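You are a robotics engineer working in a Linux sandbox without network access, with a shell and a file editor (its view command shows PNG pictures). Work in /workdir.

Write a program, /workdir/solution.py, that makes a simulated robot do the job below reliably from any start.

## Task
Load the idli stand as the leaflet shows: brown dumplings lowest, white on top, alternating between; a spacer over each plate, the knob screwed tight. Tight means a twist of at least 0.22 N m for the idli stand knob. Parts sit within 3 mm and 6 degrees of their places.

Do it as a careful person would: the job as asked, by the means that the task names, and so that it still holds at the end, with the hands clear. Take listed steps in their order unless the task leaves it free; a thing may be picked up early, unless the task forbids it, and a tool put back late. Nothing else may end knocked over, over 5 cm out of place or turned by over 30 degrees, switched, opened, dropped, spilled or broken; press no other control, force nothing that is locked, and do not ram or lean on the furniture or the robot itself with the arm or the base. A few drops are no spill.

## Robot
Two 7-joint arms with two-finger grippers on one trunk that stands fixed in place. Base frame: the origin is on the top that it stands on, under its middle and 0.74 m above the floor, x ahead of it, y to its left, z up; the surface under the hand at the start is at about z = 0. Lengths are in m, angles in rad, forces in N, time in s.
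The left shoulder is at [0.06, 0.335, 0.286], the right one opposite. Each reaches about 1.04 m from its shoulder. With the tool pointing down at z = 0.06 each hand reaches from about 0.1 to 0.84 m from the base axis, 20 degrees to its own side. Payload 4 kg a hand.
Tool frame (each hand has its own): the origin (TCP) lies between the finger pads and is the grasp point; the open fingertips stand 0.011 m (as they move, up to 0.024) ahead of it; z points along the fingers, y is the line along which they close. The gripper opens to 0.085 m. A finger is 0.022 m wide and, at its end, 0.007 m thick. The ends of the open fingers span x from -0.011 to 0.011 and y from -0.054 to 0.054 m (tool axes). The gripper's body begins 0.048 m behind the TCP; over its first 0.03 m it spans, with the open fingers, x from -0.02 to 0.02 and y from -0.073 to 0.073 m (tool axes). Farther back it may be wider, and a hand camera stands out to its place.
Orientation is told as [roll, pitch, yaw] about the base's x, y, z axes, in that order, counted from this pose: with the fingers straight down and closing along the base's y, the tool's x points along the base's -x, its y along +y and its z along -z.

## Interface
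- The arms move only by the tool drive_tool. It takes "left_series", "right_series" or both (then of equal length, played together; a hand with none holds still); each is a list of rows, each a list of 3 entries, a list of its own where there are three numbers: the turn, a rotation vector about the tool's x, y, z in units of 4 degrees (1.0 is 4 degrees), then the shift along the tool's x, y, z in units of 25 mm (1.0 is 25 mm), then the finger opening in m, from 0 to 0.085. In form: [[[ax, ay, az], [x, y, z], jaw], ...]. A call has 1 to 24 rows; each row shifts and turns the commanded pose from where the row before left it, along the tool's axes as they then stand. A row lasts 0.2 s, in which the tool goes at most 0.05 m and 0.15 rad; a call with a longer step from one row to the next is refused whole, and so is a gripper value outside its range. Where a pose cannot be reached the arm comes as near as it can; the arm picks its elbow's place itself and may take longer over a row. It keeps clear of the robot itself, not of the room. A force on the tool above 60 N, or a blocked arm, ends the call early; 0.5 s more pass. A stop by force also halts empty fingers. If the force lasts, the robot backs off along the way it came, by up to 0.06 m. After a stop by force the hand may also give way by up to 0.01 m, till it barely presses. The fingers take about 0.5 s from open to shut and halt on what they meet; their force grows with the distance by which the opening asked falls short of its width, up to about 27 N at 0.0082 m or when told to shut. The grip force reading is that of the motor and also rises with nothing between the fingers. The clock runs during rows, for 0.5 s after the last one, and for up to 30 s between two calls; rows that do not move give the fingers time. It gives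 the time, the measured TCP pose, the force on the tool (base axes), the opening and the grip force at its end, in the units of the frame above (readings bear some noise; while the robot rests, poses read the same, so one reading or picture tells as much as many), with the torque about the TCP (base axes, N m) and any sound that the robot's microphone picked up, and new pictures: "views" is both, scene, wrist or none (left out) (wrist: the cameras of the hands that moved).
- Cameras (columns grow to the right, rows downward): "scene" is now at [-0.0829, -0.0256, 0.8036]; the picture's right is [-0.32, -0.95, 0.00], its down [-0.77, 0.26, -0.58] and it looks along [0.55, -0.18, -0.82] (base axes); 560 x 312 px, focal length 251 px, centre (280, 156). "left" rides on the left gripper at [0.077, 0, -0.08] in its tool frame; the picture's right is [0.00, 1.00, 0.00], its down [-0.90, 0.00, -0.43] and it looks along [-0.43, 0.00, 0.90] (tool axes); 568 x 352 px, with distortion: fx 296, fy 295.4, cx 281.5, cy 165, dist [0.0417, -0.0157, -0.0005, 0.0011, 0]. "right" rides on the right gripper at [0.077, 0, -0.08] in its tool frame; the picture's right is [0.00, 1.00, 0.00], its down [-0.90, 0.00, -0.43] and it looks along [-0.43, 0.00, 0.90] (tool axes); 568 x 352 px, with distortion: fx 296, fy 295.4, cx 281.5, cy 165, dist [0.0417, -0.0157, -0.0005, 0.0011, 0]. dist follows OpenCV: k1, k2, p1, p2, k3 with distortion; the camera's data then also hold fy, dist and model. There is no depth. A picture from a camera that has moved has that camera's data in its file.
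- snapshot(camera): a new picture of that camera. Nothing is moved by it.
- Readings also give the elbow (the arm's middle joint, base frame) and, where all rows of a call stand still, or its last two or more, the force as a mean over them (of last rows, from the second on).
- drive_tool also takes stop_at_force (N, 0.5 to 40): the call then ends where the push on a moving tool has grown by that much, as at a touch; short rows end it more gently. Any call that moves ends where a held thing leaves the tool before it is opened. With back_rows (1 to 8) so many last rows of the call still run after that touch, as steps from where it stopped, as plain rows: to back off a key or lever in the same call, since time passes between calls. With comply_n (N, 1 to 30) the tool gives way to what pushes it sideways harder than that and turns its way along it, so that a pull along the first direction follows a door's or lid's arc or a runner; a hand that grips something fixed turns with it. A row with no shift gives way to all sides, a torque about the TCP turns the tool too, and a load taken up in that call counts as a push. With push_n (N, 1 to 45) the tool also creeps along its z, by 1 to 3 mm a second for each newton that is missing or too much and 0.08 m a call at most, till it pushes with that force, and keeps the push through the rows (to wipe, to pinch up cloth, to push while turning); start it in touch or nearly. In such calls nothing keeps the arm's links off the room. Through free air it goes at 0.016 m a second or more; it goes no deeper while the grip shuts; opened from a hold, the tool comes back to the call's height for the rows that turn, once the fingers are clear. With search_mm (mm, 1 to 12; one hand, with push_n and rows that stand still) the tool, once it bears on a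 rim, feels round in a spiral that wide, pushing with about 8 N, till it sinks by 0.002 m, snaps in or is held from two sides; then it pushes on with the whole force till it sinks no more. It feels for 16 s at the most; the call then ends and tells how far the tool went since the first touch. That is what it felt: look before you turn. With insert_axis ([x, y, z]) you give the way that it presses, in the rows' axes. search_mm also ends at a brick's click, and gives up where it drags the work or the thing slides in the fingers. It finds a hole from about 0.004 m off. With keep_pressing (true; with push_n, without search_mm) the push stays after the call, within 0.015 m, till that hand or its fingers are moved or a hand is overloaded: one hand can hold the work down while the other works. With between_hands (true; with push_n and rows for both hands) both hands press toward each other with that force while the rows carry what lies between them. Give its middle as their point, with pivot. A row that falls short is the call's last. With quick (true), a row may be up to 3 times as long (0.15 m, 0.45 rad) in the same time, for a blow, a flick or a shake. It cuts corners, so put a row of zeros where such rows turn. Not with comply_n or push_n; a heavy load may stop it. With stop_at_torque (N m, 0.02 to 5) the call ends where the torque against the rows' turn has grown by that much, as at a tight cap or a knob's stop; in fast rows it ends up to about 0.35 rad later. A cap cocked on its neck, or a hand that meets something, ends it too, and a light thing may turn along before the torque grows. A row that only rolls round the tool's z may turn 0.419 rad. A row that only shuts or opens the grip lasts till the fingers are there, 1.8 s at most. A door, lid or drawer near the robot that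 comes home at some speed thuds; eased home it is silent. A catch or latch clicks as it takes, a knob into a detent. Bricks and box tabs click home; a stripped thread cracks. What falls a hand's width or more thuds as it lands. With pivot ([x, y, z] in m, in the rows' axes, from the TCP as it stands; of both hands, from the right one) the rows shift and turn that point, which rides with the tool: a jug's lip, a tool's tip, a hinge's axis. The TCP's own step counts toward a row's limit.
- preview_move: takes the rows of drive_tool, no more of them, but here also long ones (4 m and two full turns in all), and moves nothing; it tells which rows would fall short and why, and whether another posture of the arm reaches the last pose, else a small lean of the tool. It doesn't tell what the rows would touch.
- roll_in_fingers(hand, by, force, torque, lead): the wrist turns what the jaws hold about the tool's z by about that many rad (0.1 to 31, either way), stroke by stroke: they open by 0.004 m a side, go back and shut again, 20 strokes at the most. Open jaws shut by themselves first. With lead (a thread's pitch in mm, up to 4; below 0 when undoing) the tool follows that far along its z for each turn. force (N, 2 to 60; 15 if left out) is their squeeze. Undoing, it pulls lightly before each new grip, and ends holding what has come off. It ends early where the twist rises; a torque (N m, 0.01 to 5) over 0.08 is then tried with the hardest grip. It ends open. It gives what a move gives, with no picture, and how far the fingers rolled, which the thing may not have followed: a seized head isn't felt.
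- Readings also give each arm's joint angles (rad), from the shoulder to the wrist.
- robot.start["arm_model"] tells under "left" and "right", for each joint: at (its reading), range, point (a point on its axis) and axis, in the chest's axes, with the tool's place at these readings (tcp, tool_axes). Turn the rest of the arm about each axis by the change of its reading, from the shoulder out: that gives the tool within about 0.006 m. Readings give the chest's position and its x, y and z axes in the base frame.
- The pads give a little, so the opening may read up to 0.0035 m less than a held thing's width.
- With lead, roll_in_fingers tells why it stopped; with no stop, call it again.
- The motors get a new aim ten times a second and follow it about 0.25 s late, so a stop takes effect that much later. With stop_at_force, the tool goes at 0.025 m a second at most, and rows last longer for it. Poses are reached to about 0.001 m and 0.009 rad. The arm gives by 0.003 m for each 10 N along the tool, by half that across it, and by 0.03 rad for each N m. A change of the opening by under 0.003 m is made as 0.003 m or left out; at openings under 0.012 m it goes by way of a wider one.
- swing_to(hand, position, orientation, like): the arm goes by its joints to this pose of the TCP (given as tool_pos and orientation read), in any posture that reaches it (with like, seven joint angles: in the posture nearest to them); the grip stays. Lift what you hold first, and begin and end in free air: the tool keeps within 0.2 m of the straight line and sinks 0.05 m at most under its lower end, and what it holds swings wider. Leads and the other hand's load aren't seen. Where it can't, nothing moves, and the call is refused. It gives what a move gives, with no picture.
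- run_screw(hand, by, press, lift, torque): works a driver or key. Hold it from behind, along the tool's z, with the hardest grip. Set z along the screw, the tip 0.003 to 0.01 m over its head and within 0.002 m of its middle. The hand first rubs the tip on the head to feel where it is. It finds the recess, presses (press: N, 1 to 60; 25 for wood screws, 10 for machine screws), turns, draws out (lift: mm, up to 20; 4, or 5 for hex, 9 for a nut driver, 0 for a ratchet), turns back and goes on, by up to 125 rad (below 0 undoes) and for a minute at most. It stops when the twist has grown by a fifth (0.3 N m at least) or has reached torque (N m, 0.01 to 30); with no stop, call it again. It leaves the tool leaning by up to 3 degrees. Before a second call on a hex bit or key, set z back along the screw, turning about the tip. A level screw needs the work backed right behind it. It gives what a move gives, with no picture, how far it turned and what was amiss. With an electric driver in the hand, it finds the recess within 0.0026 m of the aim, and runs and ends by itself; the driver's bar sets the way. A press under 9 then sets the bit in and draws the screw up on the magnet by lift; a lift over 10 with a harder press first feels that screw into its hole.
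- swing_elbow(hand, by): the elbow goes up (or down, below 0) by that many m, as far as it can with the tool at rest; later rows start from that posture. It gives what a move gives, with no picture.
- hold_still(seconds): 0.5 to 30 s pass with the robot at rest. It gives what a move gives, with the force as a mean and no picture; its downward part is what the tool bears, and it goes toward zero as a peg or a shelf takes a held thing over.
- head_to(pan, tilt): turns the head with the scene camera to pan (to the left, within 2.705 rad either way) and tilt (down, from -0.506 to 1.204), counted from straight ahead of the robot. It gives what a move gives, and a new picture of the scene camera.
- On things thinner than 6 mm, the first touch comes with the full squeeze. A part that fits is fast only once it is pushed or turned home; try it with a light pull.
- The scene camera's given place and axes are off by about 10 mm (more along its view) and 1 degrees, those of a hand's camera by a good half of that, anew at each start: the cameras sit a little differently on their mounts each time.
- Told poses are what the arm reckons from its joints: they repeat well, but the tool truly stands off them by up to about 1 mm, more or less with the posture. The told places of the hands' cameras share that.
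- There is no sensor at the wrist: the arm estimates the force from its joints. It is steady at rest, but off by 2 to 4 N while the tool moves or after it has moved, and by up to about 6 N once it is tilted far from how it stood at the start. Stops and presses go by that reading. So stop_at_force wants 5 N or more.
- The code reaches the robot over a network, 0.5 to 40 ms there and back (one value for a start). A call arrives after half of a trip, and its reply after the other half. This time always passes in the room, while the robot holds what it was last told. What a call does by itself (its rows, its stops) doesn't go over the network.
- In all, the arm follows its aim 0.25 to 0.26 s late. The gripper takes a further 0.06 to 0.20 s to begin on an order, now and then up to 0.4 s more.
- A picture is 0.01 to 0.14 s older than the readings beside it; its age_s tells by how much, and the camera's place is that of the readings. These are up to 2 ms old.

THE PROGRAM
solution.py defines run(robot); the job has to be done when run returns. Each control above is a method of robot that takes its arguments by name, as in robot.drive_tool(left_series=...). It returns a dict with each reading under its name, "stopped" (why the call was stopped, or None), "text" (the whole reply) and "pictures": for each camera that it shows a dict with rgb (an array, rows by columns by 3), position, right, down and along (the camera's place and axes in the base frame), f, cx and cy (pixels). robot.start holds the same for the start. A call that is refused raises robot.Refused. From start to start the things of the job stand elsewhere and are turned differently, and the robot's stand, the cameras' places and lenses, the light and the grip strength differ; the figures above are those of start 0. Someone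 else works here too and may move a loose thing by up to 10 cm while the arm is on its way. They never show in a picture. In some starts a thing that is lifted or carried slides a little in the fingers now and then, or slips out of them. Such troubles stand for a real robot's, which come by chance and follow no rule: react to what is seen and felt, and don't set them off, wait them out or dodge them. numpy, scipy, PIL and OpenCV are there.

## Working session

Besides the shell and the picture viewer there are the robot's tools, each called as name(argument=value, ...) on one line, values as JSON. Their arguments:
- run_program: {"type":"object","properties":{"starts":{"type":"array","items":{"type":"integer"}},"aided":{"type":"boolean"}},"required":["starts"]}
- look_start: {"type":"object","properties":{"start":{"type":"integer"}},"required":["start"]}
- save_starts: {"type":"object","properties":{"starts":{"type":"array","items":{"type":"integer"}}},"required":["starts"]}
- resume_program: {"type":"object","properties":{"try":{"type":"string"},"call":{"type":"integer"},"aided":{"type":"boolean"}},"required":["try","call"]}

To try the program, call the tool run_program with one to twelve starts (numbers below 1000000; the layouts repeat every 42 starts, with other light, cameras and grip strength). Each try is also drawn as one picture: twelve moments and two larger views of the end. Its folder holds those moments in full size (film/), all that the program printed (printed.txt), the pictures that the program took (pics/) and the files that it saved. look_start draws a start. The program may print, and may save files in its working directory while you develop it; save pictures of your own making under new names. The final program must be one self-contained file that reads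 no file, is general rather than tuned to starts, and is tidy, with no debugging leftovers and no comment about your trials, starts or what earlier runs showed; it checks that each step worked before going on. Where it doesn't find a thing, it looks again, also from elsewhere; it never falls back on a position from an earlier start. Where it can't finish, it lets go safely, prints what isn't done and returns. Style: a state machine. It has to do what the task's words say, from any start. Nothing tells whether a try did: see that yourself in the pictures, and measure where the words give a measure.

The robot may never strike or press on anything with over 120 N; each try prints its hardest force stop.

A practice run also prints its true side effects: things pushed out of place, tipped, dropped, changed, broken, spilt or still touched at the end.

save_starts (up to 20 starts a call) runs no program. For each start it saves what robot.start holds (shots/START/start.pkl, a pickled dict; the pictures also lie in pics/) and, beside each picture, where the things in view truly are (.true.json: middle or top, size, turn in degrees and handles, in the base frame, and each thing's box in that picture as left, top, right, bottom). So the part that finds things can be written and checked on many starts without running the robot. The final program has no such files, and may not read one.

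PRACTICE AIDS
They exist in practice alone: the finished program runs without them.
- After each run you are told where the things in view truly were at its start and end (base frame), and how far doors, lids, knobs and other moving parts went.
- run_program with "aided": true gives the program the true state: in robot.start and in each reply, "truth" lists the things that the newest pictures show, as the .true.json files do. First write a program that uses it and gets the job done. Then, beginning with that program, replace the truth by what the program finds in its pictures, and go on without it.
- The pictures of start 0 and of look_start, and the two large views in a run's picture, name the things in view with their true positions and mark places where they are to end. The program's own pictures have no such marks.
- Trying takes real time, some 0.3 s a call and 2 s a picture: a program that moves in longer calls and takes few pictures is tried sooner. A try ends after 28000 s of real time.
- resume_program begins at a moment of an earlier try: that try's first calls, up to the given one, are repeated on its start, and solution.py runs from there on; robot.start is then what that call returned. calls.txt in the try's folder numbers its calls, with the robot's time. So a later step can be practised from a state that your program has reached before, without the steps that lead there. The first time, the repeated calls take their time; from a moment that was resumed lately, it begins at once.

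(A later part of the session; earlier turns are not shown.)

```bash
cd /workdir; cat src/h_world.py
```

```text
# ---------------------------------------------------------------- what stands where

HEADINGS = np.arange(36) * 10 * DEG
TRUNK_FOOT, TRUNK_NECK = (0.0, 0.0, 0.056, 0.05), (0.0, 0.0, 0.046, 0.10)
TRUNK_BRACKET = Patch(np.array([-0.028, 0.0, 0.0]), 0.0, np.array([0.208, 0.064]))
BRACKET_BOTTOM, BRACKET_TOP = 0.08, 0.114
MAST_AT, MAST_SLOPE, MAST_RADIUS = 0.031, -0.258, 0.026     # its middle is at x = MAST_AT + MAST_SLOPE * z
HEAD = (-0.11, 0.0, 0.80, 0.14)
CAMERA = np.array([0.077, 0.0, -0.08])
BETWEEN_FINGERS = turn(1, -21 * DEG) @ UP       # lines of sight in the tool frame
PAST_LOAD = [turn(1, -9 * DEG) @ turn(0, side * 30 * DEG) @ UP for side in (-1, 1)]
PLUMB_WAY = 0.03                                # so much of the way down to a part is always plumb
TIPPING = (-42 * DEG, 66 * DEG)                 # the widest leans near the table
SUPPLY = {PLATE: 3, SPACER: 3, KNOB: 1, BROWN: 6, WHITE: 6}


def opposite(side):
    return SIDES[1 - SIDES.index(side)]


@dataclass
class Transfer:
    """One way to take a part and put it somewhere else."""
    cost: float
    side: str
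    part: Thing
    goal: Thing
    pick_heading: float
    pick_lean: float
    place_lean: float
    pick_joints: np.ndarray
    place_joints: np.ndarray


class World:
    """The program's picture of the table, and the planning that rests on it."""

    def __init__(self, arms):
        self.arms = arms
        self.table = self.leaflet = self.tray = self.stand = None
        self.loose = []         # parts that lie about
        self.stack = []         # parts that are on the stand
        self.parked = {}        # side: joint angles at which that arm waits
        self.fallen = False     # whether a part may have fallen
        self.mirages = []       # what looked like a fallen part, and was none

    def things(self):
        return self.loose + self.stack + ([self.stand] if self.stand else [])

    def mounted(self):
        """The stand and all that is on it, in its place or not."""
        return [self.stand, *self.stack, *filter(self.on_stand, self.loose)] if self.stand else []

    def top(self):
        """The highest plate on the stand, or the bare stand."""
        return next((part for part in reversed(self.mounted()) if part.kind is PLATE), self.stand)

    def lacking(self, kind):
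        return SUPPLY[kind] - sum(part.kind is kind for part in self.loose + self.stack)

    def on_stand(self, part):
        return part.kind is not STAND and part.bottom > 0.015

    def plate_under(self, part):
        """The plate that a small part lies on or over, or None."""
        plates = [plate for plate in [self.top()] + self.loose if plate and plate.kind is PLATE and part.kind.rests]
        return next((plate for plate in plates if gap(part.middle, plate.at) < PLATE.radius - 0.006), None)

    def ground(self, point):
        """The height of the table or the tray at a point."""
        return TRAY_FLOOR if point is not None and self.tray and self.tray.inset(point) > 0 else 0.0

    def floor(self, part):
        """The height of what a fallen part would lie on."""
        plate = self.plate_under(part)
        if plate is None:
            return self.ground(part.middle)
        in_well = min(gap(part.middle, well_of(plate, index)) for index in range(4)) < 0.012
        return plate.at[2] + (WELL_FLOOR if in_well else PLATE_FACE)

    def deck(self, part):
        """The height that the fingers stay above beside a part."""
        plate = self.plate_under(part)
        return (plate.at[2] + PLATE_FACE if plate else part.bottom) + 0.0025

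    # ------------------------------------------------------------ keeping up to date

    def follow_stand(self, view, new_plate=None, slack=0.0):
        """Finds the stand, its top plate or one just put on; the stack follows a shift of more than `slack`."""
        top = new_plate or self.top()
        if top is None:
            sighting = next((s for s in spot(view, STAND, lambda _: 0.0) if self.table.inset(s.thing.at) > 0), None)
            self.stand = sighting and sighting.thing
            return sighting
        sighting = find_near(view, top, STACKED if top.kind is PLATE else STANDING, lambda s: in_place(s, top),
                             [part for part in self.loose if part.kind is PLATE and not self.on_stand(part)])
        if sighting is None:
            return None
        if gap(sighting.thing.at, top.at) >= (slack if view.trusted and sighting.shown > 0.5 else 0.012):
            spin = turn(2, sighting.thing.yaw - top.yaw if sighting.holes and not new_plate else 0.0)
            old, new = at_height(top.at, 0), at_height(sighting.thing.at, 0)
            for part in self.mounted():
                part.at, part.axes = new + spin @ (part.at - old), spin @ part.axes
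        return sighting

    def observe(self, view):
        """Brings everything up to date with a picture taken by an empty hand."""
        x, y = self.leaflet.size / 2 + 0.004
        view.cover(self.leaflet.world([(a, b, z) for a in np.linspace(-x, x, 9) for b, z in (
            (-y, 0), (y, 0), (LEAFLET_LEAN / 2 - y, LEAFLET_HEIGHT / 2), (LEAFLET_LEAN - y, LEAFLET_HEIGHT))]))
        sighting = self.follow_stand(view)
        if self.stand:
            cover_rod(view, self.stand)
            if sighting and self.top().kind is PLATE:
                self.find_fallen(view, self.top())
            for part in self.stack + [self.stand]:
                view.cover(part.place(part.skin(24)))
        missed = [part for part in self.loose if not self.refit(view, part) and plainly_shows(view, part)]
        for kind, count in SUPPLY.items():
            if sum(part.kind is kind for part in self.stack) < count:
                self.loose += [Thing(kind, s.thing.at, s.thing.axes, self.fallen and bool(kind.rests))
                               for s in spot(view, kind, self.ground)
                               if (kind is PLATE or s.shown > 0.7 and not self.plate_under(s.thing))
                               and self.is_new(view, s.thing)]
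        for part in missed:
            part.credit -= 1
            if part.credit < 0 or self.lacking(part.kind) < 0:
                self.loose.remove(part)
        self.find_fallen(view)

    def refit(self, view, part):
        """Corrects a loose part's place by a picture; False if the picture does not bear it out."""
        if self.on_stand(part) or part.upset or not view.shows(view.project(part.middle)):
            return True
        sighting = fit(view, part, reach=0.005 if view.trusted else 0.012)
        if confirmed(sighting):
            part.credit = min(part.credit + 1, 2)
            if view.trusted and sighting.shown > 0.55:
                part.at, part.axes = sighting.thing.at, sighting.thing.axes
        return confirmed(sighting)

    def is_new(self, view, part):
        """Whether a part seen fairly from above is none of the known things, and lies where a part can lie."""
        known = self.loose + [other for other in self.mirages if other.kind is part.kind]
        if self.on_stand(part):
            known += [other for other in self.stack if other.at[2] >= self.top().at[2]]
        return (self.table.inset(part.at) > 0 and gap(part.at, TRUNK_FOOT) > TRUNK_FOOT[2] + 0.01
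                and gap(view.origin, part.at) < 1.5 * (view.origin - part.at) @ UP
                and all(gap(part.middle, other.middle) > 0.024 for other in known))

    def find_fallen(self, view, plate=None):
        """Notes missing parts however they lie: on the given plate of the stand, or else round the stand."""
        for kind in SUPPLY:
            if not (self.fallen and kind.rests and self.lacking(kind) > 0):
                continue
            z = plate.at[2] + WELL_FLOOR if plate else 0.0
            wells = [view.project(well_of(plate, index) + kind.waist * UP) for index in range(4 if plate else 0)]
            for pixel in blobs(view, kind, z) + [pixel for pixel in wells if coloured_like(view, kind, pixel, z)]:
                floor = self.floor(resting(kind, view.onto([pixel], z + kind.waist)[0], z))
                guess = resting(kind, view.onto([pixel], floor + kind.waist)[0], floor)
                part = abs(floor - z) < 0.015 and self.is_new(view, guess) and attitude([view], guess)
                if part and self.is_new(view, part):
                    self.loose.append(Thing(kind, at_height(part.middle, floor), doubt=True))

    # ------------------------------------------------------------ obstacles

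    def obstacles(self, other_arm=None, without=()):
        """Everything but the given things; `other_arm` is the (side, joints) of the resting arm."""
        found = Obstacles()
        found.posts += [TRUNK_FOOT, TRUNK_NECK]
        found.balls.append(HEAD)
        found.add_box(TRUNK_BRACKET, BRACKET_TOP, 0.0, bottom=BRACKET_BOTTOM)
        found.add_solid(Patch(np.zeros(3), 0.0, np.zeros(2)), [
            (normal, (MAST_AT, 0, 0)) for normal in ((1, 0, -MAST_SLOPE), (-1, 0, MAST_SLOPE), (0, 1, 0), (0, -1, 0))],
            MAST_RADIUS)
        shoulders = self.table.local([arm.shoulder for arm in self.arms.values()])
        for normal, edge in (((0, 1, 0), self.table.size[1] / 2 - 0.01), ((1, 0, 0), self.table.size[0] / 2 + 0.02),
                             ((-1, 0, 0), self.table.size[0] / 2 + 0.02)):
            wall = np.multiply(normal, max(edge, (shoulders @ normal).max() + 0.11))
            found.add_solid(self.table, [(np.negative(normal), wall)], 0.0)
        found.add_box(self.leaflet, LEAFLET_HEIGHT, 0.006 if self.stand else 0.025, LEAFLET_LEAN)
        if self.stand is None:
            found.add_box(self.table, ROD_TOP, 0.0)
        if self.tray:
            found.add_box(self.tray, TRAY_FLOOR, 0.0)
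            for axis in (0, 1):
                for sign in (-1, 1):
                    size, middle = self.tray.size.copy(), np.zeros(3)
                    size[axis], middle[axis] = 0.008, sign * (size[axis] / 2 - 0.004)
                    found.add_box(Patch(self.tray.world(middle), self.tray.heading, size), TRAY_RIM, 0.0)
        for thing in self.things():
            if thing not in without:
                found.posts += thing.posts()
        if other_arm:
            arm = self.arms[other_arm[0]]
            found.posts += own_column(arm)
            position, axes, elbow, wrist = arm.forward(other_arm[1])
            coarse = np.array([(0.01, 0, z, 0.085) for z in (-0.04, -0.11, -0.18, -0.25)])
            found.balls += list(np.vstack([arm.link_balls(elbow, wrist), carried(coarse, position, axes)])
                                + [0, 0, 0, 0.02])
        return found

    def around(self, side, without=()):
        """The obstacles for one arm while the other one is parked."""
        other = opposite(side)
        return self.obstacles((other, self.parked[other]), without)

    def choose_parking(self):
        """Folds each arm high over its base, turned as far outward as the walls allow."""
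        obstacles = self.obstacles()
        for side, arm in self.arms.items():
            outward = np.sign(arm.shoulder[1]) * np.arange(-0.3, 1.21, 0.1)
            joints = np.array([(pan, lift, 0, 1.55 - lift, 0, 1.6, 0)
                               for pan in outward for lift in (-0.15, 0.05, -0.35)]) * arm.sign
            room = arm_clearance(arm, obstacles, joints, hand_balls(0.085))
            away = joints[:, 0] * arm.sign[0] * np.sign(arm.shoulder[1])
            self.parked[side] = joints[np.argmax(np.minimum(room, 0.08) + 0.02 * away - 0.01 * joints[:, 1])]

    def free_spots(self, part, near, count):
        """Some places with room for this part, the nearest to a point first; for a dumpling, the tray's first."""
        points = level_grid(near, 0.6, 0.025).reshape(-1, 3)
        radius = part.kind.radius + 0.05
        obstacles = self.obstacles(without=[part])
        obstacles.posts += [post for arm in self.arms.values() for post in own_column(arm)]
        obstacles.posts.append((*self.stand.at[:2], PLATE.radius + 0.06, ROD_TOP))
        rims = points[:, None] + np.vstack([ring(radius - 0.01, 0.012, 16), ring(radius / 2, 0.012, 8)])
        free = obstacles.clearance(np.concatenate([rims, np.full(rims.shape[:2] + (1,), 0.01)], -1)) > 0
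        free &= self.table.inset(points) > radius + 0.03
        others = np.array([thing.middle for thing in self.things() if thing is not part])
        on_tray = (self.tray.inset(points) > 0.035) & (part.kind in DUMPLINGS) & (
            np.linalg.norm((points[:, None] - others)[..., :2], axis=-1).min(1) > 0.055)
        points[on_tray, 2] = TRAY_FLOOR
        order = np.argsort(np.linalg.norm(points - at_height(near, 0), axis=1) - on_tray)
        spots = []
        for point in points[order[(free | on_tray)[order]]]:
            if len(spots) < count and all(gap(point, other) > 0.06 for other in spots):
                spots.append(point)
        return spots

    # ------------------------------------------------------------ planning

    def viewpoints(self, side, point, distance, leans, sight=BETWEEN_FINGERS, balls=None):
        """(cost, joints) of the postures from which a hand's camera has a point on a given line of sight."""
        options, obstacles = [], self.around(side)
        for lean in np.multiply(leans, DEG):
            axes = tool_axes(HEADINGS, lean)
            positions = point - axes @ (CAMERA + distance * sight)
            rated = postures(self.arms[side], obstacles, positions[:, None], axes,
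                             hand_balls(0.085) if balls is None else balls, room=0.025)
            slant = np.arccos(np.clip(-UP @ axes[0] @ sight, -1, 1))
            options += [(cost + 2 * slant, joints) for cost, joints
                        in zip(rated.cost.ravel(), rated.joints.reshape(-1, 7)) if np.isfinite(cost)]
        return options

    def in_sight(self, side, joints, part):
        """Whether nothing stands between a part and a hand's camera in this posture."""
        position, axes = self.arms[side].forward(joints)[:2]
        line = np.linspace(part.middle, position + axes @ CAMERA, 20)[3:]
        return self.obstacles(without=[part]).clearance(np.c_[line, np.full(len(line), 0.008)]) > 0

    def hover(self, part):
        """From the grip on a part to where the hand stands first: above it, and clear of the trunk's bracket."""
        if self.on_stand(part):
            return max(ROD_TOP + 0.025 - part.at[2], 0.07) * UP
        return 0.09 * UP + 0.05 * flat(bearing((0, 0), part.at)) * (TRUNK_BRACKET.inset(part.at) > -0.045)

    def grip(self, part, heading, lean):
        """Where the TCP goes to hold a part: a toppled one by its middle, and clear of what it lies on."""
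        kind = part.kind
        if part.upset:
            point = part.middle - tool_axes(heading, lean)[..., 2] * (fingertip(kind.width) - 0.3 * kind.radius)
        else:
            point = part.at + grip_offset(kind, heading, lean)
        point[..., 2] = np.maximum(point[..., 2], self.deck(part) + finger_drop(kind, lean))
        return point

    def approaches(self, side, part, lean, headings, obstacles):
        """Rates the ways down to the grip on a part."""
        rises = np.vstack([np.zeros(3), np.linspace(PLUMB_WAY * UP, self.hover(part), 4)])
        return postures(self.arms[side], obstacles, self.grip(part, headings, lean)[:, None] + rises,
                        tool_axes(headings, lean), hand_balls(part.kind.clear))

    def keyed(self, goal):
        """Whether it matters how the part is turned at this goal."""
        return goal.kind is PLATE and self.on_stand(goal) and goal.at[2] > COLLAR_TOP + TIER / 2

    def can_build_at(self, point, ease=4.0):
        """Whether a hand could stand plumb over a stand at this point, to screw the knob on."""
        knob = Thing(KNOB, at_height(point, ROD_TOP))
        free = all(gap(point, part.at) > STAND.radius + part.kind.radius + 0.004 for part in self.loose)
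        return (free and self.tray.inset(point) < -STAND.radius - 0.006 or gap(point, self.stand.at) < 0.001) and min(
            self.approaches(side, knob, 0.0, HEADINGS[::3], self.around(side, [self.stand])).cost.min()
            for side in SIDES) < ease

    def stays_in_reach(self, part):
        """Whether a part could still be taken with all plates on the stand."""
        if gap(part.at, self.stand.at) > 0.17:
            return True
        for side in SIDES:
            obstacles = self.around(side, [part])
            obstacles.posts.append((*self.stand.at[:2], PLATE.radius, ROD_TOP - 0.015))
            for lean in np.multiply(part.kind.leans[:1 if part.kind is KNOB else 4], DEG):
                if self.approaches(side, part, lean, HEADINGS, obstacles).cost.min() < 3:
                    return True
        return False

    def transfers(self, part, goal, joints, without=()):
        """The ways to bring a part to a goal, the best first; `joints` is how the arms stand."""
        options = []
        shift = goal.yaw - part.yaw if self.keyed(goal) else 0.0
        leans = (0,) if part.kind is KNOB and self.on_stand(goal) else part.kind.leans
        for side in SIDES:
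            obstacles = self.around(side, [part, *without])
            for rank, lean in enumerate(np.multiply(leans, DEG)):
                if options and 0.25 * rank > min(option.cost for option in options):
                    break
                pick = self.approaches(side, part, lean, HEADINGS, obstacles)
                if not np.isfinite(pick.cost).any():
                    continue
                place = self.approaches(side, goal, lean, HEADINGS + shift, obstacles)
                first, second = pick.joints.reshape(-1, 7), place.joints.reshape(-1, 7)
                total = (0.25 * rank + pick.cost.reshape(-1, 1) + place.cost.reshape(1, -1)
                         + 0.1 * travel_cost(first, joints[side])[:, None]
                         + 0.3 * travel_cost(first[:, None], second[None]))
                total = np.nan_to_num(total, nan=np.inf, posinf=np.inf)
                steps = np.arange(len(first)) // 2
                if self.keyed(goal):
                    total[(steps[:, None] - steps) % (len(HEADINGS) // 4) != 0] = np.inf
                for i in np.argsort(total.min(1))[:3]:
                    j = total[i].argmin()
                    if np.isfinite(total[i, j]):
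                        options.append(Transfer(total[i, j], side, part, goal, HEADINGS[steps[i]],
                                                lean, lean, first[i], second[j]))
        return sorted(options, key=lambda option: option.cost)

    def turnings(self, part, joints):
        """The ways to put a toppled part on a free spot, the wrist tipping it toward upright; the best first."""
        options, pointing = [], bearing((0, 0), part.axes[:, 2])
        goals = [Thing(part.kind, point, doubt=True) for point in self.free_spots(part, part.middle, 14)]
        skews = np.array([0, -15, 15, -35, 35] if part.tilt < 150 * DEG else range(-75, 91, 15)) * DEG
        for side in SIDES:
            obstacles, picks = self.around(side, [part]), []
            for way, lean in product((1, -1), np.linspace(*TIPPING, 10)):
                headings = pointing + skews + np.pi * (way < 0)
                rated = self.approaches(side, part, lean, headings, obstacles)
                after = np.clip(lean + way * part.tilt, *TIPPING)
                costs = (rated.cost + 4 * max(part.tilt - abs(after - lean) - 10 * DEG, 0)
                         + 3 * np.sin(part.tilt) * np.abs(skews)[:, None])
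                i, flip = np.unravel_index(costs.argmin(), costs.shape)
                if np.isfinite(costs[i, flip]):
                    picks.append((costs[i, flip], headings[i], lean, after, rated.joints[i, flip]))
            for (cost, heading, lean, after, first), goal in product(sorted(picks, key=lambda p: p[0])[:4], goals):
                rated = self.approaches(side, goal, after, HEADINGS[::2], obstacles)
                total = np.nan_to_num(rated.cost + 0.3 * travel_cost(rated.joints, first), nan=np.inf, posinf=np.inf)
                if np.isfinite(total.min()):
                    options.append(Transfer(cost + total.min() + 0.1 * travel_cost(first, joints[side]), side, part, goal,
                                            heading, lean, after, first, rated.joints.reshape(-1, 7)[total.argmin()]))
        return sorted(options, key=lambda option: option.cost)


def cover_rod(view, stand):
    view.cover(stand.place(np.vstack([ring(ROD_RADIUS + 0.001, z, 12) for z in (COLLAR_TOP, ROD_TOP)])))


def plainly_shows(view, part):
    """Whether a picture would have to show the part if it were there."""
    return (view.scale_at(part.middle) > 650 and (view.origin - part.middle) @ UP > gap(view.origin, part.at)
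            and view.shows(view.project(part.place(1.15 * part.skin(12)))).mean() > (0.7 if part.kind is PLATE else 0.9))
```

```bash
cd /workdir; sed -n 1,400p src/m_job.py
```

```text
# ---------------------------------------------------------------- the job

@dataclass(frozen=True)
class Step:
    """One part of the leaflet's build."""
    kind: Kind
    tier: int
    well: int = 0

    def __str__(self):
        return "the knob" if self.kind is KNOB else f"{self.kind.name} of tier {self.tier + 1}"


FILLINGS = ((BROWN,) * 4, (BROWN, WHITE) * 2, (WHITE,) * 4)
RECIPE = [step for tier, filling in enumerate(FILLINGS) for step in (
    Step(PLATE, tier), Step(SPACER, tier), *(Step(kind, tier, well) for well, kind in enumerate(filling)))]
RECIPE.append(Step(KNOB, len(FILLINGS)))

MOST_TRIES, MOST_TROUBLES, MOST_TRANSFERS = 12, 60, 25
SNUG = 0.0022               # how near to the middle of its well a dumpling has to be seen
SEAT_TWIST, PROOF_TWIST = 0.45, 0.33

State = Enum("State", "SURVEY SEARCH LOCATE INSPECT CALIBRATE CHOOSE AIM PICK CARRY THREAD FILL SCREW TIGHTEN "
                      "CHECK RECOVER PUT_BACK SET_DOWN FINISH GIVE_UP END")


class Job:
    """The state machine. Each state is the method of that name, and returns the next state."""

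    def __init__(self, robot):
        self.rig = Rig(robot)
        self.world = World({side: hand.arm for side, hand in self.rig.hands.items()})
        self.hand = self.rig.hands["right"]     # the hand at work; the other one is parked
        self.plan = None                        # the transfer under way
        self.cut_off = []                       # (side, joints) of postures to which no way was found
        self.done = 0                           # steps of the recipe that are done
        self.tries = 0                          # setbacks at the present step
        self.fumbles = 0                        # setbacks with the part that is in the hand
        self.troubles = 0
        self.transfers = 0                      # parts that were moved to other places than the stand
        self.hints = []                         # where missing parts were last known to be
        self.searches = 0                       # searches that did not find every part
        self.written_off = 0                    # parts that the last search did not find
        self.unsure = False                     # whether a part went to the stand and has not been checked
        self.astray = False                     # whether the stand was missed at its place
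        self.tight = False                      # whether the knob has borne the proof twist

    def run(self):
        state = State.SURVEY
        while state is not State.END:
            try:
                state = getattr(self, state.name.lower())()
            except Trouble as trouble:
                print(f"{state.name}: {trouble}")
                self.tries += 1
                self.troubles += 1
                if state in (State.FINISH, State.GIVE_UP):
                    state = State.END
                elif self.tries > MOST_TRIES or self.troubles > MOST_TROUBLES:
                    state = State.GIVE_UP
                else:
                    state = State.RECOVER if self.world.tray else State.SURVEY

    # ------------------------------------------------------------ helpers

    def joints(self):
        return {side: hand.joints for side, hand in self.rig.hands.items()}

    def goal(self):
        """Where the present step's part belongs, by the latest look at the stand."""
        step, top = RECIPE[self.done], self.world.top()
        seat = at_height(top.at, COLLAR_TOP + TIER * step.tier)
        if step.kind is PLATE:
            first = self.world.stack[0] if self.world.stack else top
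            return Thing(PLATE, seat, turn(2, first.yaw + 45 * DEG * step.tier))
        if step.kind in DUMPLINGS:
            return Thing(step.kind, well_of(top, step.well))
        return Thing(step.kind, seat + HUB_TOP * UP * (step.kind is SPACER))

    def building(self):
        """Whether the transfer under way goes onto the stand, rather than to a spot on the table."""
        return self.world.on_stand(self.plan.goal)

    def follow(self, hand, goal, obstacles):
        """Swings a hand to a posture; False if there is no free way."""
        if travel_cost(hand.joints, goal) < 0.02:
            return True
        upright = hand.pose[1].T @ UP if hand.load else None
        stops = route(hand.arm, obstacles, hand.joints, goal, hand.balls(), upright)
        for joints in stops or []:
            hand.swing(joints)
        return stops is not None

    def park(self, hand):
        other, rest = self.rig.hands[opposite(hand.side)], self.world.parked[hand.side]
        if travel_cost(hand.joints, rest) > 0.3 and not self.follow(
                hand, rest, self.world.obstacles((other.side, other.joints))):
            raise Trouble(f"no free way to park the {hand.side} arm")

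    def try_travel(self, side, joints):
        """Makes this the hand at work and takes it to a posture; False if there is no free way."""
        self.park(self.rig.hands[opposite(side)])
        self.hand = self.rig.hands[side]
        return self.follow(self.hand, joints, self.world.around(side))

    def travel(self, side, joints):
        if not self.try_travel(side, joints):
            raise Trouble(f"no free way for the {side} arm")

    def reluctance(self, side):
        """A cost for changing to the other hand; a higher one if its camera has yet to be measured."""
        if side == self.hand.side:
            return 0.0
        return 1.5 if self.rig.hands[side].mount is None and self.hand.mount is not None else 0.5

    def tour(self, side, choices):
        """Pictures from some of these postures, each as unlike the earlier ones as can be."""
        choices = np.reshape(choices, (-1, 7))
        positions, axes = self.world.arms[side].forward(choices)[:2]
        traits = np.c_[axes[:, :, 0], 2 * axes[:, :, 2], 6 * positions]
        novelty = np.full(len(choices), 3.0)
        for _ in range(min(len(choices), 10)):
            best = np.argmax(novelty - 0.12 * travel_cost(choices, self.rig.hands[side].joints))
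            novelty = np.minimum(novelty, np.linalg.norm(traits - traits[best], axis=1))
            if self.try_travel(side, choices[best]):
                yield self.hand.look()

    def look_at(self, point, distance, sides=SIDES, leans=(20, 40, 60)):
        """A picture of a point from above, by the hand that gets one most easily; None if neither does."""
        options = []
        for side in sides:
            rated = [(cost + 0.3 * travel_cost(joints, self.rig.hands[side].joints) + self.reluctance(side), side, joints)
                     for cost, joints in self.world.viewpoints(side, point, distance, leans)]
            options += sorted(rated, key=itemgetter(0))[:12:4]
        for _, side, joints in sorted(options, key=itemgetter(0)):
            if self.try_travel(side, joints):
                return self.hand.look()
        return None

    def aim_anew(self, goal):
        """Gives the held part another goal; False if the hand has no good way down to it."""
        world, hand, plan = self.world, self.hand, self.plan
        headings = HEADINGS
        if world.keyed(goal):
            headings = plan.pick_heading + goal.yaw - plan.part.yaw + np.arange(4) * 90 * DEG
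        rated = world.approaches(hand.side, goal, plan.place_lean, headings, world.around(hand.side))
        costs = np.nan_to_num(rated.cost + 0.3 * travel_cost(rated.joints, hand.joints), nan=np.inf).ravel()
        if costs.min() < 7:
            plan.goal, plan.place_joints = goal, rated.joints.reshape(-1, 7)[costs.argmin()]
        return costs.min() < 7

    def observe(self, view):
        before = list(self.world.loose)
        self.world.observe(view)
        self.hints += [part.at for part in before if part not in self.world.loose]

    def forget(self, part):
        """Strikes a part off the list, so that it is looked for anew."""
        if part in self.world.loose:
            self.world.loose.remove(part)
        self.world.fallen |= part.upset or bool(self.world.plate_under(part))
        self.hints.append(part.at)

    def missing(self):
        return sum(max(self.world.lacking(kind), 0) for kind in SUPPLY) + (self.world.stand is None)

    # ------------------------------------------------------------ getting to know the table

    def survey(self):
        """Finds the table, the leaflet and the tray, and gets both arms out of the way."""
        world = self.world
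        views = [self.rig.masked(View(self.rig.robot.snapshot(camera="scene")["pictures"]["scene"]))]
        for hand in self.rig.hands.values():
            hand.move(at_height(hand.pose[0], 0.45), step=0.04)
        views += [self.rig.look_from_head(pan, 0.95) for pan in (-0.7, 0.7, 0.0)]
        world.table, world.leaflet = find_leaflet(views, find_table(views))
        world.choose_parking()
        tray = find_tray(views, world.table.centre, 0.7, 0.006)
        view = self.look_at(world.leaflet.world((0, -LEAFLET_DEPTH / 2, 0)), 0.42)
        if view:
            rough, world.leaflet = world.leaflet, refine_leaflet([view], world.leaflet)
            world.table = Patch(world.table.centre + world.leaflet.centre - rough.centre,
                                world.leaflet.heading, TABLE_SIZE)
        self.look_at_tray(tray.centre)
        return State.SEARCH

    def look_at_tray(self, around):
        view = self.look_at(around, 0.40)
        if view is None:
            raise Trouble("neither hand can look at the tray")
        self.world.tray = find_tray([view], around, 0.24, 0.002)
        self.observe(view)

    def search(self):
        """Looks over the table, closer and from elsewhere each round, until no part is missing."""
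        world, hints = self.world, []
        if world.lacking(BROWN) + world.lacking(WHITE) > 0 and any(world.tray.inset(hint) > 0 for hint in self.hints):
            self.look_at_tray(world.tray.centre)
        for hint in reversed(self.hints):
            if len(hints) < 3 and all(gap(hint, other) > 0.08 for other in hints):
                hints.append(at_height(hint, 0))
        looks = [(hint, distance) for distance in (0.30, 0.40) for hint in hints]
        aside = 0.06 * min(self.searches, 1) * flat(2.4 * self.searches)
        for distance, columns, rows in ((0.40, (0, -0.3, 0.3), (0.08, -0.18)),
                                        (0.32, (-0.12, 0.12, -0.36, 0.36, -0.56, 0.56), (0.14, -0.08, -0.3))):
            looks += [(world.table.world((x, y, 0)) + aside, distance) for x in columns for y in rows]
        for point, distance in looks:
            if not self.missing():
                break
            view = self.look_at(point, distance)
            if view:
                self.observe(view)
        self.hints, self.written_off = [], self.missing()
        self.searches += self.written_off > 0
        if world.stand is None or not self.candidates():
            world.fallen, world.mirages = world.stand is not None, []
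            raise Trouble(f"nothing found for {RECIPE[self.done]}" if world.stand else "the stand is not found")
        return State.CHOOSE

    def locate(self):
        """Looks for the stand round its last place."""
        world = self.world
        for distance, leans in ((0.42, (20, 40, 60)), (0.34, (20, 40, 60)), (0.48, (0, 20))):
            view = self.look_at(world.top().at, distance, leans=leans)
            if view and world.follow_stand(view):
                self.astray = False
                return State.CHOOSE
        raise Trouble("the stand is not found")

    def inspect(self):
        """Looks at a part that has fallen from three sides, to learn how it lies."""
        world = self.world
        guess = next(part for part in world.loose if part.doubt)
        first = self.look_at(guess.middle, 0.17) or self.look_at(guess.middle, 0.28)
        side, part = self.hand.side, None
        if first:
            choices = [joints for cost, joints in world.viewpoints(side, guess.middle, 0.20, (-25, -15, 60))
                       if cost < 7 and world.in_sight(side, joints, guess)]
            part = attitude([first, *islice(self.tour(side, choices), 2)], guess)
        world.loose.remove(guess)
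        if part is None:
            world.mirages.append(guess)
            self.hints.append(guess.at)
        else:
            part.at[2] += world.floor(part) - part.bottom
            part.credit = 2
            world.loose.append(part)
        return State.CHOOSE

    def calibrate(self):
        """Measures how the camera sits on the hand, from several views of one plate."""
        world, side = self.world, self.plan.side
        offers = [(plate, [joints for distance in (0.19, 0.26, 0.37) for cost, joints in world.viewpoints(
            side, plate.middle, distance, (20, 42, 3)) if cost < 4])
            for plate in world.loose + [world.top()] if plate.kind is PLATE]
        offers = sorted((offer for offer in offers if len(offer[1]) >= 6),
                        key=lambda offer: len(offer[1]) / (3 if offer[0] in world.stack else 1), reverse=True)
        if not offers:
            raise Trouble(f"the {side} hand has no good view of a plate")
        plate, choices = offers[self.tries % len(offers)]
        views, sightings = [], []
        for view in self.tour(side, choices):
            guess = Thing(PLATE, plate.at, sightings[0].thing.axes) if sightings else plate
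            sighting = find_near(view, guess, STACKED, lambda s: recognised(s) and len(s.holes) >= 6)
            if sighting is None or gap(sighting.thing.at, plate.at) > 0.025:
                self.observe(view)
                if plate not in world.things():
                    raise Trouble("the plate to measure the camera by is not where it was")
            else:
                views.append(view)
                sightings.append(sighting)
            if len(views) == 7:
                break
        if len(views) < 4:
            raise Trouble("the plate's holes do not show well enough")
        sightings[0].thing = Thing(PLATE, at_height(sightings[0].thing.at, plate.at[2]), turn(2, sightings[0].thing.yaw))
        mount, scatter = calibrate(views, sightings)
        if scatter > 1.6:
            raise Trouble("the pictures of the plate disagree")
        self.hand.mount = mount
        self.look_at_tray(world.tray.centre)
        return State.CHOOSE

    # ------------------------------------------------------------ deciding

    def candidates(self):
        """The loose parts that would do for the present step: any that lie on a plate, or else all."""
        world = self.world
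        parts = [part for part in world.loose if part.kind is RECIPE[self.done].kind]
        strays = list(filter(world.on_stand, parts)) or list(filter(world.plate_under, parts))
        return sorted(strays or parts, key=lambda part: gap(part.at, self.goal().at))

    def workable(self, options):
        """The first of these transfers for which there is a free way; later ones after setbacks."""
        world, unlike = self.world, []
        for option in sorted(options, key=lambda option: option.cost + self.reluctance(option.side)):
            if all(option.side != other.side or travel_cost(option.pick_joints, other.pick_joints)
                   + travel_cost(option.place_joints, other.place_joints) > 0.8 for other in unlike):
                unlike.append(option)
        unlike = [option for option in unlike if option.cost < unlike[0].cost + 4]
        skip = self.tries // 2 % max(len(unlike), 1)
        untried = (option for option in unlike[skip:] + unlike[:skip] if all(
            side != option.side or travel_cost(joints, option.pick_joints) > 0.4 for side, joints in self.cut_off))
        for option in islice(untried, 4):
            arm, part = world.arms[option.side], option.part
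            position, axes = arm.forward(option.pick_joints)[:2]
            load = part.seen_from(position - world.hover(part), axes)
            if not route(arm, world.around(option.side), self.joints()[option.side], option.pick_joints, hand_balls(0.085)):
                self.cut_off.append((option.side, option.pick_joints))
            elif route(arm, world.around(option.side, [part]), option.pick_joints, option.place_joints,
                       np.vstack([hand_balls(part.kind.width), load.balls()]), axes.T @ UP):
                return option
        return None

    def first_workable(self, offers):
        """A workable transfer out of the first few of these lists of transfers that are not empty."""
        return next(filter(None, map(self.workable, islice(filter(None, offers), 3))), None)

    def staging(self, part, goal=None):
        """A transfer that puts a part on a free spot, upright, and where it can be taken for a given goal."""
        world = self.world
        if part.upset:
            return self.workable(world.turnings(part, self.joints()))

        def leads_on(moved):
            onward = world.transfers(moved, goal, world.parked, [part])
            return bool(onward) and onward[0].cost < 5.5 and gap(moved.at, part.at) > 0.05

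        spots = (Thing(part.kind, point, turn(2, part.yaw))
                 for point in world.free_spots(part, (part.at + (goal or part).at) / 2, 25))
        return self.first_workable(world.transfers(part, moved, self.joints())
                                   for moved in spots if goal is None or leads_on(moved))

    def preparation(self):
        """A transfer that is needed before building: the stand into reach, or a small part away from it."""
        world = self.world
        if not world.can_build_at(world.stand.at):
            spots = world.stand.at + np.vstack([ring(radius, 0, 16) for radius in (0.02, 0.03, 0.04, 0.046)])
            plan = self.first_workable(world.transfers(world.stand, Thing(STAND, point), self.joints())
                                       for point in spots if world.can_build_at(point, 2.0))
            if plan:
                return plan
        for part in world.loose:
            if part.kind in (SPACER, KNOB) and not world.stays_in_reach(part):
                seat = Thing(part.kind, at_height(world.stand.at, COLLAR_TOP + TIER * (3 if part.kind is KNOB else 0.6)))
                plan = self.staging(part, seat)
                if plan:
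                    return plan
        return None

    def choose(self):
        """Picks the next transfer: strays off the plates, toppled parts upright, then the recipe's step."""
        world = self.world
        if self.done == len(RECIPE):
            return State.FINISH
        if self.astray:
            return State.LOCATE
        if world.stand and any(part.doubt for part in world.loose):
            return State.INSPECT
        self.written_off = min(self.written_off, self.missing())
        if self.missing() > self.written_off or not world.stand or not self.candidates():
            return State.SEARCH
        goal, parts = self.goal(), [part for part in self.candidates() if not part.upset]
        self.cut_off = []
        in_the_way = [part for part in world.loose if part not in parts and (
            world.on_stand(part) or goal.kind is PLATE and world.plate_under(part))]
        if in_the_way:
            plans = (self.staging(part) for part in in_the_way)
        elif parts and goal.kind.rests and np.linalg.norm(parts[0].at - goal.at) < SNUG:
            world.loose.remove(parts[0])
            return State.CHECK
        else:
            plans = chain((self.staging(part) for part in world.loose if part.upset),
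                          [self.preparation()] if self.done == 0 else [],
                          (self.workable(world.transfers(part, goal, self.joints())) for part in parts),
                          (self.staging(part, goal) for part in parts))
        self.plan = next(filter(None, plans), None)
        if self.plan is None:
            for part in in_the_way or self.candidates():
                self.forget(part)
            raise Trouble(f"no way found to place {RECIPE[self.done]}")
        if self.rig.hands[self.plan.side].mount is None:
            return State.CALIBRATE
        return State.AIM if self.plan.goal.kind is PLATE and self.building() else State.PICK

    # ------------------------------------------------------------ one transfer

    def aim(self):
        """Finds the rod from where the plate will be held, as the plate will hide it."""
        self.travel(self.plan.side, self.plan.place_joints)
        self.expect_stand(self.hand.look())
        return State.PICK

    def expect_stand(self, view):
        """Follows the stand in a picture, which has to show it where the transfer under way leads."""
        self.astray = self.world.follow_stand(view) is None
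        if self.astray or gap(self.goal().at, self.plan.goal.at) > 0.012:
            raise Trouble("the stand is not where it was")
```

```bash
cd /workdir; sed -n 400,790p src/m_job.py
```

```text
    def sight_part(self, view, part):
        """A loose part as a picture from just above shows it, or None."""
        world = self.world
        if part.upset:
            pointing = bearing((0, 0), part.axes[:, 2])
            return attitude([view], part, [(part.tilt, pointing + off * DEG) for off in (0, -7, 7)])
        accept = (lambda sighting: in_place(sighting, part)) if world.on_stand(part) else confirmed
        sighting = find_near(view, part, STANDING, accept, [other for other in world.things() if other is not part])
        if sighting is None and part.kind is BROWN and world.fallen:
            return attitude([view], part, [(0.0, 0.0)])
        return sighting and sighting.thing

    def pick(self):
        """Looks at the part from above, takes it and lifts it."""
        world, plan = self.world, self.plan
        part, kind, planned = plan.part, plan.part.kind, plan.part.at.copy()
        self.travel(plan.side, plan.pick_joints)
        hand = self.hand
        view = hand.look()
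        seen = self.sight_part(view, part)
        if seen is None:
            self.forget(part)
            self.observe(view)
            raise Trouble(f"the {kind.name} is not where it was")
        part.at, part.axes, part.credit = seen.at, seen.axes, 2
        if gap(part.at, planned) > 0.012 and not world.plate_under(part) and not world.on_stand(part):
            part.at[2] += world.ground(part.middle) - part.bottom
            part.doubt = world.fallen and bool(kind.rests)
        self.observe(view)
        free = world.approaches(plan.side, part, plan.pick_lean, np.array([plan.pick_heading]),
                                world.around(plan.side, [part]))
        if gap(part.at, planned) > 0.012 or not np.isfinite(free.cost).any():
            raise Trouble(f"the way down to the {kind.name} has to be planned anew")
        grip = world.grip(part, plan.pick_heading, plan.pick_lean)
        hand.opening = kind.clear
        hand.move(grip + world.hover(part), tool_axes(plan.pick_heading, plan.pick_lean))
        hand.reach(grip + PLUMB_WAY * UP)
        hand.reach(grip, step=0.008, stop_at_force=7)
        self.take_hold(hand, kind)
        hand.load = part.seen_from(*hand.pose)
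        hand.load.at[1] -= hand.load.middle[1]
        self.fumbles = 0
        if part in world.loose:
            world.loose.remove(part)
        if kind is STAND:
            hand.rise(0.01)
            return State.SET_DOWN
        self.withdraw(part)
        return State.CARRY

    def withdraw(self, part):
        """Goes up from the grip on a part, with it or without."""
        grip, hover = self.hand.aim[0], self.world.hover(part)
        for offset in [PLUMB_WAY * UP, hover] if hover[:2].any() else [hover]:
            self.hand.move(grip + offset, step=0.015)

    @staticmethod
    def take_hold(hand, kind):
        """Shuts the fingers on a rigid part; closes in on a dumpling by steps that cannot crush it."""
        if kind in DUMPLINGS:
            for opening in (0.034, 0.034, 0.033):
                hand.grip(0.041)
                hand.grip(0.0375)
                if hand.squeeze(opening):
                    break
        else:
            hand.grip(0.0)
            if abs(hand.width - kind.width) > 0.004:
                raise Trouble(f"the fingers did not shut on the {kind.name}")

    def check_load(self, view):
        """Measures how the part sits in the fingers; False if it is not seen there."""
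        hand, kind = self.hand, self.hand.load.kind
        if kind not in DUMPLINGS and abs(hand.width - kind.width) > 0.004:
            return False
        along = turn(2, bearing((0, 0), hand.pose[1][:, 1]))
        shifts = {PLATE: (0.003, 0.003), SPACER: (0.002, 0), KNOB: (0.002, 0.002)}.get(kind, (0.001, 0.002))
        ways = freedom((0.0005, *shifts), (0.05, 0.02, 0.02) if kind is PLATE else (), along)
        for reach in (0.003, 0.008):
            sighting = fit(hand.close_up(view.picture), hand.held, ways, reach)
            if in_fingers(sighting) and (kind not in DUMPLINGS or sighting.support > 0.8 or hand.feels_load()):
                hand.load = sighting.thing.seen_from(*hand.pose)
                return True
        return False

    def peek(self):
        """Looks past the held part, whether the stand is still where it was."""
        world, hand, top = self.world, self.hand, self.world.top()
        leans = self.plan.place_lean / DEG - np.array([15, 30] if hand.load.kind is PLATE else [0, 15])
        options = [(cost + 0.3 * travel_cost(joints, hand.joints) + 0.6 * travel_cost(joints, self.plan.place_joints),
                    joints) for sight in PAST_LOAD for distance in (0.33, 0.40)
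                   for cost, joints in world.viewpoints(hand.side, top.middle, distance, leans, sight, hand.balls())]
        for _ in range(2):
            if not options:
                break
            best = min(options, key=lambda option: option[0])[1]
            options = [option for option in options if travel_cost(option[1], best) > 0.5]
            if self.try_travel(hand.side, best):
                view = hand.look()
                view.cover(hand.held.place(1.05 * hand.held.skin(24)))
                self.astray = world.follow_stand(view, slack=0.009) is None
                if not self.astray:
                    break
        if self.astray:
            raise Trouble("the stand is not where it was")

    def carry(self):
        """Brings the part over its place, and looks at both."""
        hand, kind = self.hand, self.hand.load.kind
        if kind is STAND:
            return State.SET_DOWN
        if self.building() and (kind is PLATE or self.astray):
            self.peek()
        if self.building() and gap(self.goal().at, self.plan.goal.at) > 0.008 and not self.aim_anew(self.goal()):
            return State.PUT_BACK
        self.travel(hand.side, self.plan.place_joints)
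        if self.plan.goal.doubt:
            return State.SET_DOWN
        self.unsure = self.building()
        if kind is KNOB and self.building():
            hand.roll(np.pi - hand.roll_left(-1))
        view = hand.look()
        if not self.check_load(view):
            raise Trouble(f"the {kind.name} does not sit in the fingers as it did")
        if not self.building():
            return State.SET_DOWN
        if kind is not PLATE:
            view.cover(hand.held.place(1.1 * hand.held.skin(24)))
            self.expect_stand(view)
        return State.SCREW if kind is KNOB else State.FILL if kind in DUMPLINGS else State.THREAD

    def present(self, goal, z, **options):
        """Holds the part level over a goal, with its base at height z."""
        hand, part = self.hand, self.hand.held
        axes = Rotation.align_vectors([UP], [part.axes[:, 2]])[0].as_matrix() @ hand.pose[1]
        if self.world.keyed(goal):
            axes = turn(2, wrap(goal.yaw - hand.load.carried_to(np.zeros(3), axes).yaw, 90 * DEG)) @ axes
        hand.reach(at_height(goal.at, z), axes, hand.load.at, **options)

    def headroom(self, goal):
        """How far the hand may go down, over a goal, till the held part or the fingers are just short of a touch."""
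        hand = self.hand
        position, axes = hand.pose
        fingers = position[2] - finger_drop(goal.kind, np.arccos(min(-axes[2, 2], 1)))
        return min(hand.held.bottom - goal.at[2] - 0.002, fingers - self.world.deck(goal))

    def let_go(self, opening):
        """Opens the fingers and goes up from the part."""
        hand, part = self.hand, self.hand.held
        hand.load = None
        hand.grip(opening)
        self.withdraw(part)
        hand.grip(0.085)

    def feel_for_rod(self, goal):
        """Dabs the held part down, each time where the rod is likeliest, until it passes the rod's shoulder."""
        hand = self.hand
        offsets = level_grid((0, 0), 0.004, 0.00025)
        chance = 1 / (1 + (np.linalg.norm(offsets, axis=-1) / 0.0015) ** 2) ** 2
        for _ in range(24):
            best = offsets.reshape(-1, 3)[ndimage.gaussian_filter(chance, 1.5, mode="constant").argmax()]
            self.present(Thing(goal.kind, goal.at + best, goal.axes), ROD_TOP + 0.005)
            hand.rise(-0.032, step=0.005, stop_at_force=5)
            miss = np.linalg.norm(offsets - at_height(hand.held.at - goal.at, 0), axis=-1)
            if hand.held.at[2] > (ROD_TOP + ROD_SHOULDER) / 2:
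                chance *= 1 - 0.9 * np.exp(-(miss / 0.0012) ** 4)
            else:
                chance *= (1 - 0.85 * np.exp(-(miss / 0.0006) ** 4)) * (0.05 + np.exp(-(miss / 0.0018) ** 4))
                if hand.held.at[2] > ROD_SHOULDER - 0.007:
                    hand.nudge_down(8)
                if hand.held.at[2] < ROD_SHOULDER - 0.007:
                    return
            hand.rise(ROD_TOP + 0.005 - hand.held.at[2])
        raise Trouble(f"the {goal.kind.name} does not find the rod")

    def thread(self):
        """Lowers a plate or a spacer down the rod until it rests."""
        hand, goal = self.hand, self.goal()
        self.feel_for_rod(goal)
        for _ in range(5):
            hand.rise(goal.at[2] - 0.006 - hand.held.at[2], step=0.006, stop_at_force=6)
            stuck_at = hand.held.at[2]
            if stuck_at < goal.at[2] + 0.003:
                break
            hand.nudge_down(10)
            if hand.held.at[2] > stuck_at - 0.003:
                if stuck_at < goal.at[2] + 0.009:
                    break
                hand.rise(0.004)
        else:
            raise Trouble(f"the {goal.kind.name} does not go down the rod")
        self.let_go(goal.kind.clear)
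        return State.CHECK

    def fill(self):
        """Puts a dumpling into its well, after a close look at the plate."""
        hand, goal, top = self.hand, self.goal(), self.world.top()
        self.present(goal, goal.at[2] + 0.025)
        view = hand.look()
        view.cover(hand.held.place(1.1 * hand.held.skin(24)))
        cover_rod(view, self.world.stand)
        sighting = fit(view, top, STACKED, 0.003)
        if sighting and len(sighting.holes) >= 3:
            well = well_of(sighting.thing, RECIPE[self.done].well)
            if gap(well, goal.at) < 0.004:
                goal.at[:2] = well[:2]
        self.present(goal, hand.held.at[2] - self.headroom(goal), step=0.006, within=0.0005)
        self.let_go(0.044)
        return State.CHECK

    def screw(self):
        """Sets the knob on the rod and gives it the first turn, after which it has to bear a light pull.

        A second look, half a turn from the first one, evens out the camera's error.
        """
        hand, first = self.hand, self.goal().at
        hand.roll(-hand.roll_left(-1))
        view = hand.look()
        view.cover(hand.held.place(1.1 * hand.held.skin(24)))
        self.expect_stand(view)
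        middle = (first + self.goal().at) / 2
        if gap(first, middle) > 0.004:
            raise Trouble("the stand is not where it was")
        aside = 0.0015 * min(self.tries // 2, 1) * flat(2.4 * self.tries)
        self.present(Thing(KNOB, middle + aside), ROD_TOP + 0.006, within=0.0004)
        in_the_air = hand.bears
        hand.rise(-0.014, step=0.003, stop_at_force=6)
        hand.press_down(6)
        hand.roll(hand.roll_left(1), step=0.3, push_n=6)
        if not hand.is_held_down(in_the_air):
            raise Trouble("the knob did not catch the thread")
        hand.load = None
        return State.TIGHTEN

    def tighten(self):
        """Runs the knob down stroke by stroke, pressing the stand to the table, and proves it tight."""
        seat = self.goal().at + 0.004 * UP + grip_offset(KNOB, 0.0, 0.0)
        if np.linalg.norm(self.hand.pose[0] - seat) > 0.02:
            self.travel(self.plan.side, self.plan.place_joints)
            self.expect_stand(self.hand.look())
            self.hand.reach(seat + 0.035 * UP)
        hand = self.hand

        def regrip(back):
            hand.move(hand.pose[0])
            hand.grip(KNOB.clear)
            if back:
                hand.roll(-hand.roll_left(-1))
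            hand.reach(seat, tool_axes(bearing((0, 0), hand.pose[1][:, 0]), 0.0), within=0.001)
            self.take_hold(hand, KNOB)

        for number in range(14):
            regrip(back=True)
            if hand.roll(hand.roll_left(1), step=0.3, push_n=10 if number < 4 else 20, stop_at_torque=SEAT_TWIST):
                regrip(back=hand.roll_left(1) < 1.2)
                if hand.roll(min(hand.roll_left(1), 1.8), step=0.09, push_n=20, stop_at_torque=PROOF_TWIST):
                    break
        else:
            raise Trouble("the knob does not get tight")
        self.tight = True
        hand.grip(KNOB.clear)
        hand.rise(0.07)
        hand.grip(0.085)
        return State.CHECK

    def sight_goal(self, view):
        """The present step's part at its place in a picture, or None."""
        world, kind = self.world, RECIPE[self.done].kind
        if kind is PLATE:
            return world.follow_stand(view, self.goal())
        if world.follow_stand(view) is None:
            return None
        if kind in DUMPLINGS:
            cover_rod(view, world.stand)
        goal = self.goal()
        if kind is KNOB and not self.tight:
            goal.at[2] += 0.004
        sighting = fit(view, goal, STANDING if kind in DUMPLINGS else STACKED, 0.006)
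        return sighting if in_place(sighting, goal) else None

    def check(self):
        """Looks whether the present step's part sits in its place; from elsewhere too, if it does not show."""
        world, kind = self.world, RECIPE[self.done].kind
        fresh, self.unsure = self.unsure, False
        views = chain([self.hand.look()] if fresh else [],
                      (self.look_at(self.goal().at, distance, [self.hand.side], leans)
                       for distance, leans in ((0.22, (20, 40)), (0.28, (0, 40)), (0.40, (20, 40, 60)))))
        for view in filter(None, views):
            sighting = self.sight_goal(view)
            if sighting:
                break
        else:
            self.hints.append(world.stand.at)
            world.fallen = True
            raise Trouble(f"{RECIPE[self.done]} is not seen in its place")
        if kind is KNOB and not self.tight:
            self.unsure = True
            return State.TIGHTEN
        part, goal = sighting.thing, self.goal()
        if kind in DUMPLINGS and fresh and (world.fallen or self.fumbles) and pleats(view, part) < 0.3:
            world.loose.append(Thing(kind, part.at, doubt=True))
            return State.CHOOSE
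        if kind in DUMPLINGS and gap(part.at, goal.at) > SNUG or world.keyed(goal) and (
                abs(wrap(part.yaw - goal.yaw, 90 * DEG)) > 3 * DEG):
            world.loose.append(Thing(kind, at_height(part.at, goal.at[2]), turn(2, part.yaw)))
            raise Trouble(f"{RECIPE[self.done]} has to be set right")
        world.stack.append(Thing(kind, goal.at, turn(2, part.yaw)))
        self.done, self.tries = self.done + 1, 0
        self.observe(view)
        return State.CHOOSE

    # ------------------------------------------------------------ when it goes otherwise

    def recover(self):
        """Gets the hand clear, and finds out whether it still has its part."""
        world, hand = self.world, self.hand
        hand.aim = hand.pose
        self.fumbles += 1
        if not hand.load:
            hand.grip(max(hand.opening, hand.width + 0.012) if hand.width < 0.07 else 0.085)
        near = world.stand and gap(hand.pose[0], world.stand.at) < 0.15
        height = max((ROD_TOP + 0.07 if near else 0.12) - hand.pose[0][2], 0.01)
        if hand.rise(height, step=0.015, stop_at_force=10) and hand.load:
            self.let_go(hand.load.kind.clear)
        if hand.load and not self.check_load(hand.look()):
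            self.fumbles += 1
            if not hand.feels_load():
                self.hints += [self.plan.part.at, hand.held.at]
                hand.load, world.fallen = None, True
        if hand.load:
            return State.CARRY if self.fumbles < 3 else State.PUT_BACK
        hand.grip(0.085)
        return State.CHECK if self.unsure else State.CHOOSE

    def put_back(self):
        """Takes a part that cannot go on to its goal to a free place, where it can be taken anew."""
        part = self.plan.part
        for point in self.world.free_spots(part, part.at, 30):
            goal = Thing(part.kind, point, doubt=bool(part.kind.rests))
            if self.aim_anew(goal) and self.try_travel(self.hand.side, self.plan.place_joints):
                self.unsure = False
                return State.SET_DOWN
        raise Trouble(f"there is no place to put the {part.kind.name} down")

    def set_down(self):
        """Puts the held part on the table or on the tray."""
        world, hand, goal = self.world, self.hand, self.plan.goal
        if goal.doubt or goal.kind in DUMPLINGS:
            hand.reach(goal.at + 0.05 * UP, point=hand.load.middle, within=0.002)
            hand.rise(-self.headroom(goal), step=0.005, stop_at_force=6)
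        else:
            above = 0.01 if goal.kind is STAND else 0.03
            self.present(goal, goal.at[2] + above)
            hand.rise(-above - 0.008, step=0.004, stop_at_force=5)
        self.let_go(goal.kind.clear)
        if goal.kind is STAND:
            world.stand.at = goal.at
        else:
            goal.credit = 2
            world.loose.append(goal)
        self.observe(hand.look())
        self.transfers += 1
        return State.CHOOSE if self.transfers < MOST_TRANSFERS else State.GIVE_UP

    def finish(self):
        self.park(self.hand)
        print("The idli stand is loaded and its knob is tight.")
        return State.END

    def give_up(self):
        """Sets down what is in the hand, gets clear and tells what is left."""
        print(f"Not done: {RECIPE[self.done]} and the {len(RECIPE) - self.done - 1} steps after it.")
        hand = self.hand
        hand.aim = hand.pose
        if hand.load:
            hand.rise(-hand.held.at[2], step=0.006, stop_at_force=5)
            hand.load = None
        hand.grip(min(hand.width + 0.02, 0.085))
        hand.move(at_height(hand.pose[0], max(hand.pose[0][2], ROD_TOP + 0.09)))
        return State.END


def run(robot):
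    Job(robot).run()
```

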